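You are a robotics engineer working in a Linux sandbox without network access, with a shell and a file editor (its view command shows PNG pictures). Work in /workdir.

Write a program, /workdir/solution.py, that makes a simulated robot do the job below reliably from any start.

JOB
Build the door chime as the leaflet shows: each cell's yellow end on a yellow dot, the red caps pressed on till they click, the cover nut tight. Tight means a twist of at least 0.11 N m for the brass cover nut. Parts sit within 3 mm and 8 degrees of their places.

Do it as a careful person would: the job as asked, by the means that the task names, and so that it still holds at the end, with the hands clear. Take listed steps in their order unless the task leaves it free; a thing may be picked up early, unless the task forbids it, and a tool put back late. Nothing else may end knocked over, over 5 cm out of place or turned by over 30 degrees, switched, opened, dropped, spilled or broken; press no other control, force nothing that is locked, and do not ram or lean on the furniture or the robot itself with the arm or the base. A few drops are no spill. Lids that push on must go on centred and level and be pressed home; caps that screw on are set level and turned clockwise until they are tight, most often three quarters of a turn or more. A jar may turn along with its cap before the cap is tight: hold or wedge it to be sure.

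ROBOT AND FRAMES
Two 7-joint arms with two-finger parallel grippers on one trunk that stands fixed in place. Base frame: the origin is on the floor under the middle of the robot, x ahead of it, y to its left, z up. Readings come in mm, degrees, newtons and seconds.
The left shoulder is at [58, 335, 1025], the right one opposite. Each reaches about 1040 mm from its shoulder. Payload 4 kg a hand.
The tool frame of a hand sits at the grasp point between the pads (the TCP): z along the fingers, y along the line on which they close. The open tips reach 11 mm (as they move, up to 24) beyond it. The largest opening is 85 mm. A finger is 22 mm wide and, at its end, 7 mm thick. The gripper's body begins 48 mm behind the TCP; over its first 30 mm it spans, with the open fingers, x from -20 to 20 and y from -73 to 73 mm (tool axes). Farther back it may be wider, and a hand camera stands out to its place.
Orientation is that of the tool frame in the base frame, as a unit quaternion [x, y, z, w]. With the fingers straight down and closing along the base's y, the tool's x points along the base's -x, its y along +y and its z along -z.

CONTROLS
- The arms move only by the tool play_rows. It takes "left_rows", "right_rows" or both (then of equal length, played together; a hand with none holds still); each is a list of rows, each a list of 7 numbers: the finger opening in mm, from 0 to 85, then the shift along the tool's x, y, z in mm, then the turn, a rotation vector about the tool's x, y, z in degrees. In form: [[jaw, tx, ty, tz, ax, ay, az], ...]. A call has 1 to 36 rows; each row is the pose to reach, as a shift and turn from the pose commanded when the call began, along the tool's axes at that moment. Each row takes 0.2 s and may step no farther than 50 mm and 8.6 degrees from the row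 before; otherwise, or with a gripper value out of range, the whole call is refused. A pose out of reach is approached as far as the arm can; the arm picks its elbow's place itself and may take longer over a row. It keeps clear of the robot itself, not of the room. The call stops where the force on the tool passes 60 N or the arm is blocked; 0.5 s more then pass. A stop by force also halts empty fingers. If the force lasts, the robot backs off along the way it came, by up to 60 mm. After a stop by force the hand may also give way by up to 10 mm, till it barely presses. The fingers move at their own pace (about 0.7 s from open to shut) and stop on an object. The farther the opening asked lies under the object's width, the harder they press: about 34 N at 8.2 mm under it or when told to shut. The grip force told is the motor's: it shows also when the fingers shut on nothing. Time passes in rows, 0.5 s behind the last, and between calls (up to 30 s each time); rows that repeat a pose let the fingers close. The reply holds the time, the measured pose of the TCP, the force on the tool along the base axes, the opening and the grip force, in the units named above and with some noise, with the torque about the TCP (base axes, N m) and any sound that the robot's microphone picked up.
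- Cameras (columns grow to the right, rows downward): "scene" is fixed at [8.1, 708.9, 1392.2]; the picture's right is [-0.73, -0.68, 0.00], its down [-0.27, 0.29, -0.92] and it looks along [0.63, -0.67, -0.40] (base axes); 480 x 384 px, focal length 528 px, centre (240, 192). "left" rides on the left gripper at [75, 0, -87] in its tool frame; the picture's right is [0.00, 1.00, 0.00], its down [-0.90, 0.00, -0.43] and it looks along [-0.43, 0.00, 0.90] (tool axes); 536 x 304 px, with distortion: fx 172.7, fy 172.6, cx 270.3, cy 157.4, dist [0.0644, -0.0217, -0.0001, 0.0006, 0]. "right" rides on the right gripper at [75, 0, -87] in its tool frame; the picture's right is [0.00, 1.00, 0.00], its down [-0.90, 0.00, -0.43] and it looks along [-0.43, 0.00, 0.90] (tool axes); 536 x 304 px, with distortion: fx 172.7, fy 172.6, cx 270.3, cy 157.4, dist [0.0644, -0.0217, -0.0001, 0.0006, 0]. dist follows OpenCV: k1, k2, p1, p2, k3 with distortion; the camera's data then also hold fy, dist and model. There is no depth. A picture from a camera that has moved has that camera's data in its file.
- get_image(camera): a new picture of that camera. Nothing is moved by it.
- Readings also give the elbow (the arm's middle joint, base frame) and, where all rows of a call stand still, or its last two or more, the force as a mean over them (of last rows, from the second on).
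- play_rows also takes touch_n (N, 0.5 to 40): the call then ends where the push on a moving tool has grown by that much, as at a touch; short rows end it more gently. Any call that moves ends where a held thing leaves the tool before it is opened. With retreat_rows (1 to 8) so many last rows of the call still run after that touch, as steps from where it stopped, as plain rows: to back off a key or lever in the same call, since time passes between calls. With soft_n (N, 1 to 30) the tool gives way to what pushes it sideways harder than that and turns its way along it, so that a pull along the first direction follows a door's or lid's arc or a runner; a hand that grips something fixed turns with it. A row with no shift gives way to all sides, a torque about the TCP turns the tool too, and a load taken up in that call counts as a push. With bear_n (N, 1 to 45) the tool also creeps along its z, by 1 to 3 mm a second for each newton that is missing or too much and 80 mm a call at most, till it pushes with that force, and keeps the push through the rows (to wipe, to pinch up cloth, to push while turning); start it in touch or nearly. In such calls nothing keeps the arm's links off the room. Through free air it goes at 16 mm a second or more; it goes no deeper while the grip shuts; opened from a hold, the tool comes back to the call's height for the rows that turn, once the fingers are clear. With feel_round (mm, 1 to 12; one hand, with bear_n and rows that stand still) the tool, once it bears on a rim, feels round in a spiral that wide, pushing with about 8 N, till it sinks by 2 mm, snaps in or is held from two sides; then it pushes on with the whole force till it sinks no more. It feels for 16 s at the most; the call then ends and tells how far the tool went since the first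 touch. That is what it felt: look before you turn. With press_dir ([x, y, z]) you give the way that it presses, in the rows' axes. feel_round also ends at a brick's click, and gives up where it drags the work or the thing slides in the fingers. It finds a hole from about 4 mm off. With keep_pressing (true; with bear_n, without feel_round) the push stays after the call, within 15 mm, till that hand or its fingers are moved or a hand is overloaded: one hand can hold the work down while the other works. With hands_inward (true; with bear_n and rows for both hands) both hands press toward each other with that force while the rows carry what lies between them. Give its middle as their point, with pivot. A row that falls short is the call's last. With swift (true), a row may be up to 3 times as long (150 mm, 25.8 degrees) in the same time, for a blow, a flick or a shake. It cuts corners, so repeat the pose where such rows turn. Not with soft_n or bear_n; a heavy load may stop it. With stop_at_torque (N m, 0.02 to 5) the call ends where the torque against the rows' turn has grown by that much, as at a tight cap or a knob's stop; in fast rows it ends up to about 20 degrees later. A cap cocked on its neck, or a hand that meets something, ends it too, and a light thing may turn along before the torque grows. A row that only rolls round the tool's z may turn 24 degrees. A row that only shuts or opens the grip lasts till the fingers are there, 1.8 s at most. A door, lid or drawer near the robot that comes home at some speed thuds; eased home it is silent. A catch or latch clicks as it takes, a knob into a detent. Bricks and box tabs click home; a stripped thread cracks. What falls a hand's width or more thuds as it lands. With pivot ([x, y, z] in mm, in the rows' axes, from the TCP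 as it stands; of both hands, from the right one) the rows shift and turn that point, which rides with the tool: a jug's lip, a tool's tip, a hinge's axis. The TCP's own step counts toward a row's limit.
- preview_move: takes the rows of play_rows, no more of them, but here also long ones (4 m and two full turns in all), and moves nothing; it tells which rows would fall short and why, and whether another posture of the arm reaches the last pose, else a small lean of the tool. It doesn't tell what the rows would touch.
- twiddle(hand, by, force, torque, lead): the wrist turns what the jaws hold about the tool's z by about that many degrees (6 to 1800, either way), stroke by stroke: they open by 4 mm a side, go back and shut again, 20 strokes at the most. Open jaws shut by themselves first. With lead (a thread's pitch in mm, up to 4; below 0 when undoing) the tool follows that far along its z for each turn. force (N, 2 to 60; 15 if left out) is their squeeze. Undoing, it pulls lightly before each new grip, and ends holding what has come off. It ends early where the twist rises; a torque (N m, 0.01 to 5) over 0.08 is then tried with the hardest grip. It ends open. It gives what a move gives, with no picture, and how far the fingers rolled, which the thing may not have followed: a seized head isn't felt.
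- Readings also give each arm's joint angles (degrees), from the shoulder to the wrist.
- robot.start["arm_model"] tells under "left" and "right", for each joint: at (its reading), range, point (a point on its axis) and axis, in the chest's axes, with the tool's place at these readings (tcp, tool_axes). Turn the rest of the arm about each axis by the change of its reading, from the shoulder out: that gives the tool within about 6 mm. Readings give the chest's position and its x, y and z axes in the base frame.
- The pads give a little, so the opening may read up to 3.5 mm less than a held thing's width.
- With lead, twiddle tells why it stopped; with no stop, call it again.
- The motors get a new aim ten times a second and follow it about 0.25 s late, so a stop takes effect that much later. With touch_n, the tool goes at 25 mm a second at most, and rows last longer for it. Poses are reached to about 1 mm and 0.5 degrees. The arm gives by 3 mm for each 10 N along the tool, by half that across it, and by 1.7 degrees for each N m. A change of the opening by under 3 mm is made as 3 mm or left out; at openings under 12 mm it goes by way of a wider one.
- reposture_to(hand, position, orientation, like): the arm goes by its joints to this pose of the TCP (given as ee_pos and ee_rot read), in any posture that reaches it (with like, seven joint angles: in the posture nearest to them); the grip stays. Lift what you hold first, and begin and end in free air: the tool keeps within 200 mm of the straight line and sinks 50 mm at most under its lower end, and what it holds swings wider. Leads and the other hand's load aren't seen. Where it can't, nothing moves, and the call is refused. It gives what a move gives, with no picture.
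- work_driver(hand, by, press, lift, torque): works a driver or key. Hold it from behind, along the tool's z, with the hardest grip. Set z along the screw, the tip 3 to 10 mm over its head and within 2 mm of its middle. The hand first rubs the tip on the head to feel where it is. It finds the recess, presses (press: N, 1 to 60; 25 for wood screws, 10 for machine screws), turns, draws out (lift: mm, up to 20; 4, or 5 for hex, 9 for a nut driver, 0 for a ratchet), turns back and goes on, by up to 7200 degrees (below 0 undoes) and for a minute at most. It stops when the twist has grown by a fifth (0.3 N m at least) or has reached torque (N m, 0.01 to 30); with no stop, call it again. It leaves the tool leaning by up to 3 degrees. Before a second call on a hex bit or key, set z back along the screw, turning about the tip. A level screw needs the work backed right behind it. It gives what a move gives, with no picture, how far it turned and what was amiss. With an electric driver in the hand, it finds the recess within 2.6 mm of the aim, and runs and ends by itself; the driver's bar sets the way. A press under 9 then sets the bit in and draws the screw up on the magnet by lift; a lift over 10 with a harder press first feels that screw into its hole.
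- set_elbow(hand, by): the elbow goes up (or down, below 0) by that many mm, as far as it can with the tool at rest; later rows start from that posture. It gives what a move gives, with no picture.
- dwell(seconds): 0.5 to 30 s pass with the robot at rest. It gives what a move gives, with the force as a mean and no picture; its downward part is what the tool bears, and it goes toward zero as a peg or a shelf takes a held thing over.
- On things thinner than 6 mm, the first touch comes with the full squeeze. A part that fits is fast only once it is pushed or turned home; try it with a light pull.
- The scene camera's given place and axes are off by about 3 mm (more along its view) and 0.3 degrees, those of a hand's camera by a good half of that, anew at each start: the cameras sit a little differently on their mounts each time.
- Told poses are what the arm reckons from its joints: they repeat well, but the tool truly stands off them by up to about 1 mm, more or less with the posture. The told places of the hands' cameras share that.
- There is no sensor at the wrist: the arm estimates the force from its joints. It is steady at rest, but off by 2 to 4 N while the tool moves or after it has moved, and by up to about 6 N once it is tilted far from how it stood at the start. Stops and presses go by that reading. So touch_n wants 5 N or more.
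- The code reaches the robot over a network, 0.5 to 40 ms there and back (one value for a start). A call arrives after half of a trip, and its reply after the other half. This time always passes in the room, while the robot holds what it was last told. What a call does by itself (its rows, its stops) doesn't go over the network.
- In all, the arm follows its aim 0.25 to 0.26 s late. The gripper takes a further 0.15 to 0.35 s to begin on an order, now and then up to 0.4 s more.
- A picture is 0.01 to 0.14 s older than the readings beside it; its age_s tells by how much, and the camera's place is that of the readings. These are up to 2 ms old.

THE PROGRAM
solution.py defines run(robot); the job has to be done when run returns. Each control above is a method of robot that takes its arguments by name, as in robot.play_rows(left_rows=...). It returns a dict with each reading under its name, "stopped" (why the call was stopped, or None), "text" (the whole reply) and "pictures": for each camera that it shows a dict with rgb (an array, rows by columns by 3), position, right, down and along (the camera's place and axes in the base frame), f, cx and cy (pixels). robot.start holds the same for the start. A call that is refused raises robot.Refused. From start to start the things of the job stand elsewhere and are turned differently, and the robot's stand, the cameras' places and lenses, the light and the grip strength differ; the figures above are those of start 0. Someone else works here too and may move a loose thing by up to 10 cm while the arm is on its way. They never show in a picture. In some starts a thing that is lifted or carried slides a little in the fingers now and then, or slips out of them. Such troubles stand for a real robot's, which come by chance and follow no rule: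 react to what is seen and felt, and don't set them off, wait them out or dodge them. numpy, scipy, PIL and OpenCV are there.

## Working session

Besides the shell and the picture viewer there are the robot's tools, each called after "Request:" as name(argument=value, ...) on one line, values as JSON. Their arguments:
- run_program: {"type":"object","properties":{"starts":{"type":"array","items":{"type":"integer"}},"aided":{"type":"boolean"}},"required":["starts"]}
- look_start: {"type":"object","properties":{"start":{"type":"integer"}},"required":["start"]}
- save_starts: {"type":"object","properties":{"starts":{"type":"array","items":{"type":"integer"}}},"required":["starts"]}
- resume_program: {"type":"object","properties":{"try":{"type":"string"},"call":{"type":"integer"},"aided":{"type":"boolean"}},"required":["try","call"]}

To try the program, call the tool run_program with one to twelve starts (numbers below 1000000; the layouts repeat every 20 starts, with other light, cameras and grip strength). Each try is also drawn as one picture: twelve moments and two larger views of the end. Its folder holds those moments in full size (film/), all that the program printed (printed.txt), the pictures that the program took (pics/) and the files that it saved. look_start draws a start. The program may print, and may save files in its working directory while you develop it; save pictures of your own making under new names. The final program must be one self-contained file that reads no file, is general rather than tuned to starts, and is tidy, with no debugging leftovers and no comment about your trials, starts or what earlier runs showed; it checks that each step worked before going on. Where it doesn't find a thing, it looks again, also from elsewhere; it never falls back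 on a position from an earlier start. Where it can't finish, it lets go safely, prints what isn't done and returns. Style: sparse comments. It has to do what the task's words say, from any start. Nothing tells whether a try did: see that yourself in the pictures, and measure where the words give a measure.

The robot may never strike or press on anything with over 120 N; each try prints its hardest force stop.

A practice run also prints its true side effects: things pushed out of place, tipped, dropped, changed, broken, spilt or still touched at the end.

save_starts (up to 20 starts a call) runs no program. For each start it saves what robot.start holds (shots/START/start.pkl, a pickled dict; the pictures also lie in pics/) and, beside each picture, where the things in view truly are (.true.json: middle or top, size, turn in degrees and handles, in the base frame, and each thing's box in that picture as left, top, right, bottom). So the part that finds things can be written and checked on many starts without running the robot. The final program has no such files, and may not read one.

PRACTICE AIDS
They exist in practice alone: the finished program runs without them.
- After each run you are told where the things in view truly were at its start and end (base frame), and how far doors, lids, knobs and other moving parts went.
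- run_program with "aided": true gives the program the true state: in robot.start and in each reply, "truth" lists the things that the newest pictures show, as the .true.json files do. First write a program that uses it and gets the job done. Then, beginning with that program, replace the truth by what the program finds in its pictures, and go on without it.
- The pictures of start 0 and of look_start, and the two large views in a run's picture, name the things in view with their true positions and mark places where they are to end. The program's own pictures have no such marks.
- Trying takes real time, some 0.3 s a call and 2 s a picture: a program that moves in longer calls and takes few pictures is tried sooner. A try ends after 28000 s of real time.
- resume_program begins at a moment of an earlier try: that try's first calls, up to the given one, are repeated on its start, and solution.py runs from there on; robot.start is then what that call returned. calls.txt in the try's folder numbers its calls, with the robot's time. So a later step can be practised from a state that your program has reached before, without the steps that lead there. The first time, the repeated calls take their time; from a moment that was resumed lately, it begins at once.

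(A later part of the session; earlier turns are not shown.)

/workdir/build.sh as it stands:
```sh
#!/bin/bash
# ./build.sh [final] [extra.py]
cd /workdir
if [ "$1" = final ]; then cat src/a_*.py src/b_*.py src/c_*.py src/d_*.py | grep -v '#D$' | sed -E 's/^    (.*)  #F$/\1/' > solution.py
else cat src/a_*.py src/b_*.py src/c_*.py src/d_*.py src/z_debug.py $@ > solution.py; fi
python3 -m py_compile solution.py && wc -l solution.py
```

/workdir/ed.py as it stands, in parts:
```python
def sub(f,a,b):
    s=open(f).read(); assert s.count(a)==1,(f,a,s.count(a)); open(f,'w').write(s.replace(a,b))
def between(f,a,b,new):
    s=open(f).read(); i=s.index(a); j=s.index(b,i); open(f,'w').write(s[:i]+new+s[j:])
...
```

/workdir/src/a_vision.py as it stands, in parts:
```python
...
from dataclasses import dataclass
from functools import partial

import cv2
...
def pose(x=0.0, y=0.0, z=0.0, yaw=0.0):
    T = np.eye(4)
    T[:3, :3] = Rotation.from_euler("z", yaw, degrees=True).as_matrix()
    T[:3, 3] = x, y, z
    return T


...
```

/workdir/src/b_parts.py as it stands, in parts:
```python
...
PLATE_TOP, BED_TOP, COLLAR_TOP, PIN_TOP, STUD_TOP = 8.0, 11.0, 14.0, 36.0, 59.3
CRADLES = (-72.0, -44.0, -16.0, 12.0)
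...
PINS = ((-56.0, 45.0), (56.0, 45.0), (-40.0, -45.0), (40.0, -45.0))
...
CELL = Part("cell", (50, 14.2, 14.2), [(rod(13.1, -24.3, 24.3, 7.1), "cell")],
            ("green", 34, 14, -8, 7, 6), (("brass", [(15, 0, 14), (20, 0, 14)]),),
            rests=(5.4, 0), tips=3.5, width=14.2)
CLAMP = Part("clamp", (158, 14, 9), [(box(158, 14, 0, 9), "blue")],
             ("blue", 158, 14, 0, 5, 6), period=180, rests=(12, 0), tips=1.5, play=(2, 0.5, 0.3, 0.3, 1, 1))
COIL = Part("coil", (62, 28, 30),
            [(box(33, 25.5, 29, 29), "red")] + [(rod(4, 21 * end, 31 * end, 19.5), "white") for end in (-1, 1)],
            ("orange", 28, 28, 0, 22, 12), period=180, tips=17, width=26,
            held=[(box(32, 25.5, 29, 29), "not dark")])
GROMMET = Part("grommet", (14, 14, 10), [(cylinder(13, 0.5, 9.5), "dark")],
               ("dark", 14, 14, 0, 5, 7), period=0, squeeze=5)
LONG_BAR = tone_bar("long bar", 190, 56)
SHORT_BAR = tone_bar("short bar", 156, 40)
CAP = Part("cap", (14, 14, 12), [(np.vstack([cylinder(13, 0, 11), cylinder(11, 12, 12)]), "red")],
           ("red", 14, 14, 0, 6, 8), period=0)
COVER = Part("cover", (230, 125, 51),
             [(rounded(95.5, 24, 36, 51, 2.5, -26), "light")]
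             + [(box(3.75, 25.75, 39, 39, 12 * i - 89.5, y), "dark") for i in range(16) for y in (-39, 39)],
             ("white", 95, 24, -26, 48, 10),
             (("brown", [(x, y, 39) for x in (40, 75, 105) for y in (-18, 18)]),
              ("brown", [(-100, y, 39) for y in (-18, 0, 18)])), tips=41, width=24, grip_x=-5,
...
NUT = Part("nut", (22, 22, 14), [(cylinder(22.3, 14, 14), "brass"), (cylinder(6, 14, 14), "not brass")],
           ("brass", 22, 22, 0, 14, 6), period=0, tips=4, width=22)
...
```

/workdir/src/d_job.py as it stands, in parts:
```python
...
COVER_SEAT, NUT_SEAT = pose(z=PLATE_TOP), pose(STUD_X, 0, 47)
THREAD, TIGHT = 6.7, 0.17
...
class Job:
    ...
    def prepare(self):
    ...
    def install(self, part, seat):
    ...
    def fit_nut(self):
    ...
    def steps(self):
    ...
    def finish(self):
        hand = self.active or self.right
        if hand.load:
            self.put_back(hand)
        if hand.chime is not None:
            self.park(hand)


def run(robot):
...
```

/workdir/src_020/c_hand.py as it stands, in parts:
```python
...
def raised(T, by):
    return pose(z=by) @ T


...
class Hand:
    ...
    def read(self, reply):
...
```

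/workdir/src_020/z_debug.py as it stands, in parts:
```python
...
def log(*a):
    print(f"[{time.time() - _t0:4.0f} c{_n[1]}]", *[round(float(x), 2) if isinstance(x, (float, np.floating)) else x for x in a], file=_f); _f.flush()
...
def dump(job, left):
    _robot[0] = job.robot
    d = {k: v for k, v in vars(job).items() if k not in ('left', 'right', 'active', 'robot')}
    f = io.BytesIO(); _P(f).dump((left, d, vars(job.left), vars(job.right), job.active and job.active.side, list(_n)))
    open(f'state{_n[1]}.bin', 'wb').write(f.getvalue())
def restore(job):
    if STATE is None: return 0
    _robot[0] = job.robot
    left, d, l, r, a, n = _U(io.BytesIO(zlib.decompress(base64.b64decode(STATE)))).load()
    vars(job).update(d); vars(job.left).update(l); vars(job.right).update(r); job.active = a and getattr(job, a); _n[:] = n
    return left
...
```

```bash
cd /workdir && sed -n 300,620p src/d_job.py; cat src/z_debug.py xinj.py x5.py t6.py t23.py
```

```text
            self.travel(hand, raised(T @ G, part.size[2] - part.tips + 22), jaw=part.width + 10)
            view = hand.look()
            now = self.identify(view, part, T)
            self.loose[part] = [P for P in self.loose[part] if P is not T]
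            if now is None:
                continue
            if apart(now, T) < 8 and abs(wrap(yaw_of(now) - yaw_of(T))) < 10:
                if self.grasp(hand, part, now, G):
                    return hand
            self.loose[part].insert(0, now)
        raise Failure(f"no {part.name} could be found and picked up")

    def identify(self, view, part, T):
        """The part that was last seen at T, as it lies now."""
        others = [P for P in self.likely(part) if P is not T]
        for radius in (20, 130):
            fits = [fit for fit in self.spot(view, part, T[:3, 3], radius)
                    if all(apart(fit.pose, P) > 10 for P in others)]
            if not fits and radius == 20:
                fits = [fit for fit in [lying([view], part, T)] if fit.score > 0.6 and shows(view, part, fit.pose)]
            if fits:
                now = max(fits, key=lambda fit: fit.score - apart(fit.pose, T) / 500).pose
                log("seen", untwist(inv(T) @ now), [f.score for f in fits])  #D
                if part.period != 360:
                    turn = wrap(yaw_of(now) - yaw_of(T), part.period) if part.period else 0
                    now = pose(*now[:3, 3], yaw_of(T) + turn)
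                return now
        log("not seen")  #D
        return None

    def grasp(self, hand, part, T, G):
        goal = hand.leaned(T @ G)
        goal = raised(goal, 0.2 * tilt_of(inv(T @ G) @ goal))
        hand.move(hand.leaned(raised(goal, part.size[2] - part.tips + 4)))
        self.touch(hand, goal)
        if hand.at[2, 3] - goal[2, 3] < 3:
            hand.set_jaw(part.width - part.squeeze)
        if not hand.holds(part):
            hand.set_jaw(part.width + 10)
            hand.rise(part.size[2] + 20)
            return False
        # The pads centre the part and square it to themselves; a long part keeps most of its roll.
        G = inv(T) @ hand.at @ pose(z=-TIPS)
        turn = pose(yaw=yaw_of(G) - (wrap(yaw_of(G), 180) if part.period else 0))
        x, _, z, roll, pitch, _ = untwist(inv(turn) @ G)
        G = twist([x, 0, z, 0.7 * roll if part.play[3] else 0, pitch, 0]) @ pose(z=TIPS)
        hand.load, hand.origin, hand.grip = part, hand.at, turn @ G if part.period else G
        hand.rise(12, step=6)
        return True

    def put_back(self, hand):
        part = hand.load
        log("PUT BACK", part.name)  #D
        self.travel(hand, raised(hand.origin, 20))
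        self.touch(hand, hand.origin, step=3)
        T = hand.origin @ inv(hand.grip)
        self.loose[part].insert(0, pose(*T[:3, 3], yaw_of(T)))
        hand.set_jaw(part.width + 10)
        hand.rise(part.size[2] + 20)

    # ------------------------------------------------------------ putting it in

    def track(self, hand, view):
        """Follows the base, which stands loose. Returns how far it has moved, None if it is not seen."""
        carried = [solids_of(hand.load, hand.at @ inv(hand.grip))] if hand.load else []

        def measure(C):
            if not self.needed[COVER]:
                return lying([view.without(carried)], COVER, C @ COVER_SEAT, 5, 1)
            solids = [solids_of(part, C @ T) for part, T in self.built]
            return Fit([view.without(solids + carried)], PLATE.shape, C, [3, 3, 0, 0, 0, 1.5], 7)

        fit = measure(hand.chime)
        log("chime", untwist(inv(hand.chime) @ fit.pose)[[0, 1, 5]], fit.score, fit.support, fit.sigma[[0, 1, 5]], fit.swell)  #D
        if fit.score < 0.6:
            rough = candidates(view.without(carried), PLATE, hand.chime[:3, 3], 130)
            fit = max([fit] + [measure(measure(aligned(T, hand.chime)).pose) for T, in rough], key=lambda f: f.score)
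        if fit.score < 0.6 or fit.sigma[:2].max() > 0.4:
            return None
        x, y, _, _, _, yaw = untwist(inv(hand.chime) @ fit.pose)
        for owner in (self, self.left, self.right):
            owner.chime = owner.chime @ pose(x, y, 0, yaw)
        return np.hypot(x, y) + abs(yaw)

    def watch(self, hand, H):
        """Looks at the base from over its middle, with the hand turned like H."""
        if hand.load is COVER:
            self.travel(hand, raised(H, 55))
            TAG[0] = "offer cover"  #D
            return hand.look()
        yaw = yaw_of(inv(hand.chime) @ H)
        height = max(100, self.cruise(hand))
        for reach, up in ((40, 0), (40, 0), (20, 30), (0, 60), (40, 0)):
            self.travel(hand, hand.chime @ pose(0, reach * np.sin(np.radians(yaw)), height + up, yaw))
            TAG[0] = "offer " + (hand.load.name if hand.load else "")  #D
            view = hand.look()
            moved = self.track(hand, view)
            if moved is not None and moved < 10:
                return view
        raise Failure("the chime's base went out of sight")

    def check_grip(self, hand, view):
        """Measures how the part sits in the fingers. Tells whether that is still known well."""
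        part, T = hand.load, hand.at @ inv(hand.grip)
        fit = Fit([view], part.held or part.shape, T, part.play, 4)
        shift = untwist(inv(T) @ fit.pose)
        log("held", shift, fit.score, fit.support, fit.sigma, shows(view, part, fit.pose))  #D
        plain = fit.support > 100 and fit.score > 0.6
        likely = fit.score > 0.3 and shows(view, part, fit.pose) and abs(shift).max() < (5 if part.period else 2)
        if plain or likely:
            hand.grip = inv(fit.pose) @ hand.at
        return plain or likely

    def approach(self, hand, goal, entry):
        """Comes down in short steps, each of which corrects the last one's error."""
        over = raised(goal, entry + 9)
        hand.move(raised(over, max(0, hand.aim[2, 3] - over[2, 3])), over)
        for height in (6, 3.5, 1.5):
            hand.move(raised(goal, entry + height), step=3, rest=1)

    def tuck(self, hand, goal, seat):
        """Dips a cell's flat end into its cradle, draws it against the wall there and levels the cell."""
        end = hand.chime @ seat @ pose(-CELL.size[0] / 2)

        def at(shift, height, lean):
            return end @ twist([-shift, 0, height, 0, -lean, 0]) @ inv(end) @ goal

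        self.approach(hand, at(-2, 0, 7), 9)
        hand.move(at(-2, 6, 7), step=2)
        if hand.at[2, 3] - at(-2, 6, 7)[2, 3] > 1.3:
            return None
        hand.move(at(1, 6, 7), at(1.3, 6.2, 3.5), at(1.6, 6.4, 0), at(2, 3, 0), step=1.2)
        return at(2, 0, 0)

    def lower(self, hand, goal):
        """Lowers the part, working it past an edge in small circles. Tells whether it went in."""
        _, inside, depth, push = SEATING[hand.load]
        k = np.arange(1, 25)
        circles = np.interp(k, [0, 4, 20, 24], [0, 1, 1.8, 0]) * np.exp(1j * k * np.pi / 4)
        for again in range(3):
            if again:
                hand.move(*(pose(c.real, c.imag, height - 1.5 - n / 10) @ goal @ pose(yaw=0.5 * abs(c) * np.sin(2 * n))
                            for n, c in zip(k, circles)))
            hand.move(raised(goal, depth), step=2, touch_n=push)
            height = hand.at[2, 3] - goal[2, 3]
            log("DOWN" if height < inside else "STALL", hand.load.name, again, hand.chime[:3, :3].T @ (hand.at[:3, 3] - goal[:3, 3]), hand.force)  #D
            if height < inside:
                hand.move(hand.at)
                return True
        return False

    def turned(self, hand, seat):
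        """Of the ways round in which the held part fits its seat, the easiest for the hand."""
        yaws = {360: (0,), 180: (0, 180), 0: (90, 75, 105, 60, 120, -90)}[hand.load.period]

        def effort(S):
            H = hand.chime @ S @ hand.grip
            return hand.strain(H) + bool(hand.load.period) * abs(wrap(yaw_of(H) - yaw_of(hand.aim))) / 10

        return min((seat @ pose(yaw=yaw) for yaw in yaws), key=effort)

    def insert(self, hand, seat):
        """Brings the held part into its seat, and tells whether it went in."""
        entry = SEATING[hand.load][0]
        seat = self.turned(hand, seat)
        for _ in range(3):
            if not self.check_grip(hand, self.watch(hand, hand.chime @ seat @ hand.grip)):
                break
            goal = hand.chime @ seat @ hand.grip
            goal = hand.chime @ pose(*OFF.get(hand.load.name, lambda: (0, 0))()) @ inv(hand.chime) @ goal  #D
            if hand.load is CELL:
                # Its cradle grips it, so once it is in there it cannot be lifted without the base.
                tucked = self.tuck(hand, goal, seat)
                if tucked is not None:
                    hand.move(raised(tucked, -6), step=2, touch_n=25)
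                    log("DOWN cell", hand.chime[:3, :3].T @ (hand.at[:3, 3] - tucked[:3, 3]), hand.force)  #D
                    hand.move(hand.at)
                    return True
            else:
                self.approach(hand, goal, entry)
                if self.lower(hand, goal):
                    return True
            TAG[0] = "stall"; hand.look()  #D
            hand.rise(entry + 5 + goal[2, 3] - hand.aim[2, 3], step=3)
        return False

    def push_home(self, hand, part, seat, clicks):
        """Presses on the part until it is down or clicks. Returns how far it then stands over its seat."""
        force = PRESSES[part][1]
        top = apply(hand.chime @ seat, [part.grip_x, 0, part.size[2]])
        over = hand.leaned(pose(*top + [0, 0, TIPS + 16], yaw_of(hand.aim)))
        self.travel(hand, over, jaw=8 if part is GROMMET else 0, rest=4)
        hand.move(raised(over, -23), step=2.5, touch_n=8)
        for pushed in range(0, 49, 6):
            height = apply(hand.at, [0, 0, -TIPS])[2] - 0.15 * tilt_of(over) - top[2]
            log("PRESSED", part.name, pushed, height, hand.force, hand.clicks - clicks)  #D
            down = hand.clicks > clicks or height < -2.5 if part is CAP else height < 0.1
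            if down or hand.force[2] > force or pushed == 48 or hand.move(raised(hand.aim, -6), step=3, rest=1):
                break
        hand.rise(pushed + 16 - min(height, 0), step=10)
        return height

    def take_out(self, hand, part, H):
        """Grips the part again where the hand let go of it, and lays it back on the bench."""
        origin = hand.origin
        self.travel(hand, raised(H, 30), jaw=part.width + 4)
        if not self.grasp(hand, part, raised(H, 1.5) @ inv(hand.grip), hand.grip):
            return False
        hand.origin = origin
        self.put_back(hand)
        return True

    def install(self, part, seat):
        for _ in range(6):
            try:
                hand = self.fetch(part, seat)
                clicks = hand.clicks
                if not self.insert(hand, seat):
                    self.put_back(hand)
                    continue
                hand.set_jaw(part.width + 4)
                released = hand.aim
                hand.move(raised(hand.aim, 8), hand.leaned(raised(hand.aim, part.size[2] - part.tips + 16)), step=8)
                for again in range(3):
                    height = self.push_home(hand, part, seat, clicks)
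                    home = hand.clicks > clicks if part is CAP else abs(height + 1) < PRESSES[part][0] + 1
                    if home:
                        self.needed[part] -= 1
                        self.built.append((part, seat))
                        return hand
                    if part not in (CELL, CAP) or height < -2.5:
                        break
                    self.watch(hand, hand.aim)
                log("NOT HOME", height)  #D
                if height > -2.5:
                    # A cell or a cap that is partly in would lift the base with it.
                    if part in (CELL, CAP):
                        break
                    if self.take_out(hand, part, released):
                        continue
            except Slipped:
                log("SLIPPED", part.name)  #D
                pass
            self.look_for_lost(self.active, part)
        raise Failure(f"the {part.name} did not go into its place")

    # ------------------------------------------------------------ the steps

    def fit_nut(self):
        hand = self.install(NUT, raised(NUT_SEAT, THREAD))
        yaw = hand.bearing(hand.aim) + hand.sign * (150 + 50 * hand.sign)
        height = THREAD
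        for _ in range(8):
            self.travel(hand, pose(*apply(hand.chime @ NUT_SEAT, [0, 0, 55]), yaw), jaw=32)
            TAG[0] = "nut"  #D
            self.track(hand, hand.look())
            goal = pose(*apply(hand.chime @ NUT_SEAT, [0, 0, NUT.tips + TIPS]), yaw)
            self.approach(hand, raised(goal, height), 10)
            self.touch(hand, raised(goal, height), step=3)
            tight = hand.twiddle(720, TIGHT)
            height = float(np.clip(hand.at[2, 3] - goal[2, 3], 1, THREAD))
            hand.move(raised(hand.aim, 24), jaw=32, step=8)
            if tight:
                height = self.push_home(hand, NUT, NUT_SEAT, hand.clicks)
                TAG[0] = "tight"; hand.move(raised(hand.aim, 10), jaw=32, rest=3); self.track(hand, hand.look())  #D
                if abs(height) < 2:
                    return
        raise Failure("the nut is not tight")

    def steps(self):
        for x, side in zip(CRADLES, self.sides):
            yield "cells", partial(self.install, CELL, pose(x, 0, BED_TOP, 90 * side))
        yield "clamp", partial(self.install, CLAMP, pose(-30, 0, 26))
        yield "coil", partial(self.install, COIL, pose(90, 0, PLATE_TOP, 90))
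        for x, y in PINS:
            yield "grommets", partial(self.install, GROMMET, pose(x, y, COLLAR_TOP))
        yield "long bar", partial(self.install, LONG_BAR, pose(0, 45, 24))
        yield "short bar", partial(self.install, SHORT_BAR, pose(0, -45, 24))
        for x, y in PINS:
            yield "caps", partial(self.install, CAP, pose(x, y, 28))
        yield "cover", partial(self.install, COVER, COVER_SEAT)
        yield "nut", self.fit_nut

    def finish(self):
        hand = self.active or self.right
        if hand.load:
            self.put_back(hand)
        if hand.chime is not None:
            self.park(hand)


def run(robot):
    job = Job(robot)
    todo = [("all steps", job.prepare)]
    try:
        left = restore(job)  #D
        if not left:  #D
            job.prepare()  #F
        todo = list(job.steps())
        todo = todo[-(left or 99):]  #D
        while todo:
            log("STEP", todo[0][0]); dump(job, len(todo))  #D
            todo[0][1]()
            del todo[0]
        print("The chime is built.")
    except (Failure, robot.Refused) as trouble:
        print(f"Stopped: {trouble}. Not done: {', '.join(dict.fromkeys(name for name, _ in todo))}.")
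    try:
        job.finish()
    except (Failure, Slipped, robot.Refused) as trouble:
        print(f"The hand could not be put aside: {trouble!r}")


import pickle, time, sys
np.set_printoptions(precision=2, suppress=True, linewidth=220)
_t0 = time.time(); _n = [0, 0]; TAG = ['']; _f = open('log.txt', 'w')
def log(*a):
    print(f"[{time.time() - _t0:4.0f} c{_n[1]}]", *[round(float(x), 2) if isinstance(x, (float, np.floating)) else x for x in a], file=_f); _f.flush()
def keep(hand, reply, view):
    _n[0] += 1; _n[1] += 1
    d = dict(picture=reply["pictures"][hand.side], mount=hand.mount, tool=view.tool, gap=view.gap, wood=hand.wood, side=hand.side, chime=hand.chime, tag=TAG[0], truth=reply.get('truth'))
    d['picture'] = dict(d['picture']); d['picture']['rgb'] = cv2.imencode('.png', np.ascontiguousarray(d['picture']['rgb']))[1].tobytes()
    pickle.dump(d, open(f"v{_n[0]:03d}.pkl", "wb")); view.n = _n[0]
    log(f"  view {_n[0]} {hand.side} {TAG[0]}")
def trace(hand, goal, reply, options):
    _n[1] += 1
    C = hand.chime if hand.chime is not None else np.eye(4)
    sound = [l for l in reply["text"].split("\n") if ':' not in l or not l.startswith(('time', 'left', 'right', 'chest', 'head pan', 'stops so far'))]
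    log(f"    {hand.side[0]} at", (inv(C) @ hand.at)[:3, 3], f"yaw {yaw_of(hand.at):.0f} tilt {tilt_of(hand.at):.1f} err", C[:3, :3].T @ (hand.at[:3, 3] - goal[:3, 3]), "F", C[:3, :3].T @ hand.force, "gap", hand.gap, hand.squeeze,
        f"j {' '.join('%.0f' % a for a in reply[hand.side + '_joint angles'])} spl {hand.splay():.0f}", options or '', ' | '.join(s[:200].replace('the force on the tool changed by as much as was asked; the commanded pose now lies on the row\'s line, as far along as the tool got', 'TOUCH') for s in sound))
OFF = {}

STATE = None
import io, base64, zlib
class _P(pickle.Pickler):
    def persistent_id(self, o):
        if isinstance(o, Part): return o.name
        if o is _robot[0]: return 'robot'
        if o is Hand: return 'Hand'
class _U(pickle.Unpickler):
    def persistent_load(self, n): return _robot[0] if n == 'robot' else Hand if n == 'Hand' else next(p for p in KIT if p.name == n)
_robot = [None]
def dump(job, left):
    _robot[0] = job.robot
    d = {k: v for k, v in vars(job).items() if k not in ('left', 'right', 'active', 'robot')}
    f = io.BytesIO(); _P(f).dump((left, d, vars(job.left), vars(job.right), job.active and job.active.side, list(_n)))
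    open(f'state{_n[1]}.bin', 'wb').write(f.getvalue())
def restore(job):
    if STATE is None: return 0
    _robot[0] = job.robot
    left, d, l, r, a, n = _U(io.BytesIO(zlib.decompress(base64.b64decode(STATE)))).load()
    vars(job).update(d); vars(job.left).update(l); vars(job.right).update(r); job.active = a and getattr(job, a); _n[:] = n
    return left
_read0, _init0 = Hand.read, Hand.__init__
def _init(self, robot, side):
    if STATE is None: return _init0(self, robot, side)
    self.robot = robot
Hand.__init__ = _init

import random
class Proxy:
    """practice only: opens the fingers in mid-carry"""
    def __init__(s, r): s.r = r; s.job = None; s.arm = False; s.rng = random.Random(int(r.start['pictures']['scene']['rgb'].astype(int).sum())); s.over = 0.7
    def __getattr__(s, n): return getattr(s.r, n)
    def play_rows(s, **k):
        key = next(n for n in k if n.endswith('_rows')); h = s.job and s.job.active
        if s.arm and h and h.load and len(k[key]) > 6 and 'touch_n' not in k:
            P = [apply(inv(h.chime) @ h.aim @ FLIP @ twist(r[1:]) @ FLIP, [0, 0, 0]) for r in k[key]]
            idx = [i for i, p in enumerate(P[:-1]) if i > 0]
            on = [i for i in idx if abs(P[i][0]) < 125 and abs(P[i][1]) < 70]
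            want = s.rng.random() < s.over
            if on or not want:
                i = s.rng.choice(on if want else idx); s.arm = False
                log('INJECT', h.load.name, P[i])
                k[key] = [r if n < i else [h.load.width + 12] + r[1:] for n, r in enumerate(k[key])][:i + 4]
        return s.r.play_rows(**k)

def run(robot):
    robot = Proxy(robot); job = robot.job = Job(robot); job.prepare()
    steps = list(job.steps())
    a, b = robot.rng.choice([(1, 8), (3, 10), (4, 10), (5, 12), (6, 12), (10, 16), (12, 17), (12, 17)])
    log('STAGE', a, b)
    for k, (name, step) in enumerate(steps[:b]):
        if k < a:
            log('STEP', name); dump(job, len(steps) - k); step(); continue
        part, seat = step.args
        try:
            hand = job.fetch(part, seat); robot.arm = True
            job.watch(hand, hand.chime @ job.turned(hand, seat) @ hand.grip)
            hand.set_jaw(part.width + 12)
        except Slipped: pass
        except Failure as e: log('FAIL', e); continue
        hand = job.active; robot.arm = False; hand.load = None; job.needed[part] -= part is not COVER
        u, v, _ = apply(inv(job.chime), hand.at[:3, 3]); u = np.clip(u, -350, 280); v = np.clip(v, -20, 30)
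        for du, yaw in ((0, 0), (0, 100 * hand.sign), (0, 200 * hand.sign)):
            job.travel(hand, hand.facing(job.chime @ pose(u + du, v, 115), yaw), jaw=85)
            TAG[0] = 'drop ' + part.name; hand.look()
    job.finish()
import glob,pickle,time,sys
for f in sorted(glob.glob('src/[abcd]_*.py')): exec(compile(open(f).read(),f,'exec'))
from tile import tile
np.set_printoptions(precision=2,suppress=True,linewidth=200)
def log(*a): print(*a)
def load(run,n,mount=None):
    d=pickle.load(open(glob.glob(f'runs/{run}*')[0]+f'/v{n:03d}.pkl','rb')); p=d['picture']; p['rgb']=cv2.imdecode(np.frombuffer(p['rgb'],np.uint8),1)
    v=View(p,d['mount'] if mount is None else mount,d['tool'],d['gap'],d['wood']); v.d=d; v.n=n; v.C=d['chime']; return v
def draw(v,items=(),sc=2,reach=1.5,mask=True):
    im=cv2.resize(v.rgb[...,::-1].astype(np.uint8),None,fx=sc,fy=sc,interpolation=cv2.INTER_CUBIC)
    if mask:
        cs,_=cv2.findContours(cv2.resize(v.clear,None,fx=sc,fy=sc,interpolation=cv2.INTER_NEAREST),cv2.RETR_LIST,cv2.CHAIN_APPROX_NONE); cv2.drawContours(im,cs,-1,(255,0,255),1)
    for shape,T in items:
        p,n,ed,w=find_edges(v,shape,T,reach); uv=v.project(apply(T,p))
        for a,b,k in zip(uv,ed,w):
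            ok=np.linalg.norm(a-b)<.7 and k>.2
            cv2.circle(im,tuple(np.round((a+.5)*sc-.5).astype(int)),1 if sc>2 else 0,(0,255,0) if ok else (0,0,255),-1)
    return np.ascontiguousarray(im[::-1,::-1])
if __name__=='__main__':
    run=sys.argv[1]; sc=float(sys.argv[2]); cols=int(sys.argv[3]); ns=[int(a) for a in sys.argv[4:]]
    cv2.imwrite('mine/o.png',tile([draw(load(run,n),sc=sc,mask=False) for n in ns],cols,1,ns))
from t9 import *
import re,sys
ims=[];lab=[]
for s in (1,2,3,4,5,8,9,11):
  run=f'021_start{s}'
  ns=[int(m) for m in re.findall(r'view (\d+) \w+ drop',open(f'runs/{run}/log.txt').read())]
  V=[load(run,n) for n in ns[-9:]]
  V=[v for v in V if abs(yaw_of(v.tool@FLIP))<50]
  v=min(V[::-1],key=lambda v: abs(apply(inv(v.C),v.tool[:3,3])[0])>90)
  ims.append(draw(v,[],1.6,mask=False)[110:480,170:690]); lab.append(f'{s} {v.n}')
cv2.imwrite('mine/o.png',tile([np.ascontiguousarray(i) for i in ims],3,1.0,lab))
```

```bash
cd /workdir && sed -i "s|glob.glob(f'runs/{run}\*')\[0\]|sorted(glob.glob(f'runs/{run}*'),key=len)[0]|" t6.py && cat t9.py tile.py ed.py an.sh sm.sh res.sh && python3 t23.py && ls runs | tail -30
```

```text
from t6 import *
def crop(v,items,P,sc=4,w=60,h=45):
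    im=draw(v,items,sc)[::-1,::-1]; u,r=((v.project(P)+.5)*sc).astype(int); u=np.clip(u,w*sc,im.shape[1]-w*sc); r=np.clip(r,h*sc,im.shape[0]-h*sc)
    return np.ascontiguousarray(im[r-h*sc:r+h*sc,u-w*sc:u+w*sc][::-1,::-1])
if __name__=='__main__':
  ims=[]
  for run,n,part,c in [('007_start14',17,CELL,(626,150)),('007_start14',15,CELL,(626,150)),('007_start6',17,CELL,(460,250)),('007_start14',9,COVER,(783,-325)),('007_start14',7,COVER,(783,-325)),('007_start14',9,COIL,(660,-245)),('007_start14',8,COIL,(660,-245)),('007_start6',9,COIL,(520,-225)),('007_start14',9,NUT,(660,-380)),('007_start14',8,NUT,(660,-380)),('007_start6',6,NUT,(332,-52)),('007_start6',2,NUT,(332,-52))]:
    v=load(run,n); cs=candidates(v,part,np.r_[c,905.+part.rests[0]],100 if part is CELL else 40); items=[]
    for T in cs:
        f=lying([v],part,T,4); m=[round(share(v,a,apply(T,p)),2) for a,p in part.marks]
        print(run,n,part.name,T[:2,3],round(yaw_of(T)),m,'->',f.pose[:2,3],round(yaw_of(f.pose)),round(f.score,2))
        if all(x>.4 for x in m): items.append((part.shape,f.pose))
    P=np.r_[c,915.]; ims.append(crop(v,items,P,w=58))
    l=v.rgb.copy(); v.rgb=np.dstack([likeness(v.colour,part.patch[0])*255]*3); ims.append(crop(v,[],P,w=58))
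  cv2.imwrite('mine/o.png',tile(ims,6,0.7))
import sys, cv2, numpy as np
def tile(ims, cols, scale=1, labels=None):
    h=max(i.shape[0] for i in ims); w=max(i.shape[1] for i in ims)
    rows=(len(ims)+cols-1)//cols
    out=np.zeros((rows*h,cols*w,3),np.uint8)
    for k,i in enumerate(ims):
        i=i.copy()
        if labels: cv2.putText(i,str(labels[k]),(4,16),0,0.55,(0,255,255),2)
        r,c=divmod(k,cols); out[r*h:r*h+i.shape[0],c*w:c*w+i.shape[1]]=i
    if scale!=1: out=cv2.resize(out,None,fx=scale,fy=scale,interpolation=cv2.INTER_CUBIC if scale>1 else cv2.INTER_AREA)
    return out
def sub(f,a,b):
    s=open(f).read(); assert s.count(a)==1,(f,a,s.count(a)); open(f,'w').write(s.replace(a,b))
def between(f,a,b,new):
    s=open(f).read(); i=s.index(a); j=s.index(b,i); open(f,'w').write(s[:i]+new+s[j:])
A,B,C,D='src/a_vision.py','src/b_parts.py','src/c_hand.py','src/d_job.py'
#!/bin/bash
# an.sh RUN : anomalies only
awk '{ if ($0 ~ /\] STEP/) {step=$NF; n++} ; sub(/^\[ *[0-9]+ /,"[") ; gsub(/ +/," ");
 if ($0 ~ /\] (STALL|SLIPPED|NOT |PUT BACK|not seen|TIPPED|ERECT)/ || $0 ~ /passed its limit|blocked|left the tool|thud|crack/ ) print n, step, substr($0,1,'${2:-150}') }' runs/$1/log.txt | sed -E 's/err \[[^]]*\]//'
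#!/bin/bash
# sm.sh RUN : compact summary
grep -E "\] (STEP|held|DOWN|STALL|PRESSED|SLIPPED|NOT PLACED|PUT BACK|not seen|plan|chime|seen|mount)|heard|left the tool|TWIDDLE|blocked|passes|force stop" runs/$1/log.txt | sed -E 's/^\[ *[0-9]+ (c[0-9]+)\] /\1 /; s/ +/ /g; s/err \[[^]]*\]//; s/-0\. /0 /g; s/ 0\. / 0 /g' | cut -c1-${2:-150}
#!/bin/bash
# res.sh RUN CALL [extra.py] : dev build that resumes with runs/RUN/stateCALL.bin (then resume_program(try=RUN, call=CALL))
cd /workdir
python3 -c "import base64,zlib;print('STATE =',base64.b64encode(zlib.compress(open('runs/$1/state$2.bin','rb').read())))" > xs.py
./build.sh xs.py $3
016_start7
016_start9
017_start0
017_start10
017_start12
017_start17
017_start6
017_start7
018_start12
019_start12
020_start20
020_start21
020_start22
020_start23
020_start24
020_start25
020_start26
020_start27
020_start28
020_start29
020_start30
020_start31
021_start1
021_start11
021_start2
021_start3
021_start4
021_start5
021_start8
021_start9
```

View /workdir/mine/o.png

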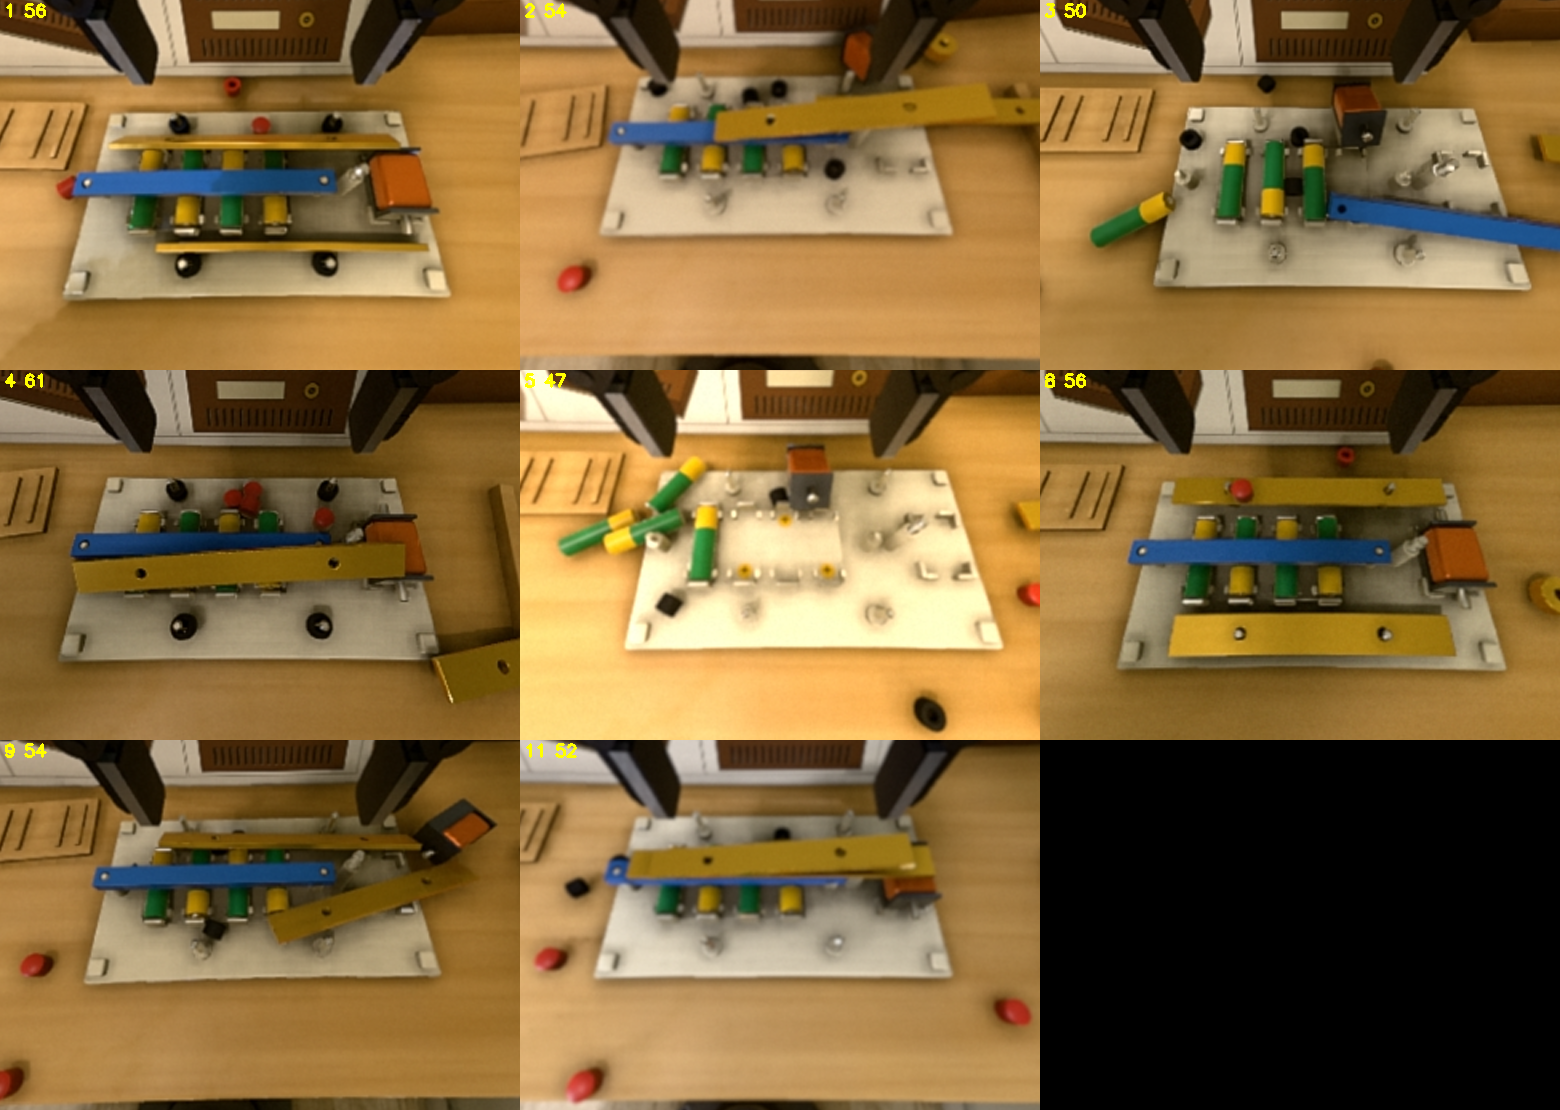

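```bash
cd /workdir && cat > e.py <<'EOF'
from ed import *
sub(A,"from functools import partial\n","")
sub(D,'''    def fit_nut(self):
        hand = self.install(NUT, raised(NUT_SEAT, THREAD))
''','''    def tighten(self, hand):
''')
sub(D,'''                        self.built.append((part, seat))
                        return hand
''','''                        self.built.append((part, seat))
                        return
''')
between(D,"    def steps(self):","    def finish(self):",'''    def steps(self):
        """The parts and their seats, in the leaflet's order."""
        return ([(CELL, pose(x, 0, BED_TOP, 90 * side)) for x, side in zip(CRADLES, self.sides)]
                + [(CLAMP, pose(-30, 0, 26)), (COIL, pose(90, 0, PLATE_TOP, 90))]
                + [(GROMMET, pose(x, y, COLLAR_TOP)) for x, y in PINS]
                + [(LONG_BAR, pose(0, 45, 24)), (SHORT_BAR, pose(0, -45, 24))]
                + [(CAP, pose(x, y, 28)) for x, y in PINS]
                + [(COVER, COVER_SEAT), (NUT, raised(NUT_SEAT, THREAD))])

    def build(self):
        if not restore(self):  #D
            self.prepare()  #F
        for part, seat in self.steps():
            if any(part is p and np.allclose(seat, s) for p, s in self.built): continue  #D
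            log("STEP", part.name); dump(self, 1)  #D
            self.install(part, seat)
        self.tighten(self.active)

''')
s=open(D).read(); i=s.index("def run(robot):")
open(D,'w').write(s[:i]+'''def run(robot):
    job = Job(robot)
    try:
        job.build()
        print("The chime is built.")
    except (Failure, robot.Refused) as trouble:
        undone = [f"fit {count} x {part.name}" for part, count in job.needed.items() if count]
        print(f"Stopped: {trouble}. Not done: {', '.join(undone + ['tighten the nut'])}.")
    try:
        job.finish()
    except (Failure, Slipped, robot.Refused) as trouble:
        print(f"The hand could not be put aside: {trouble!r}")
''')
EOF
python3 e.py && ./build.sh && cp -r src src_022
```

```text
1272 solution.py
```

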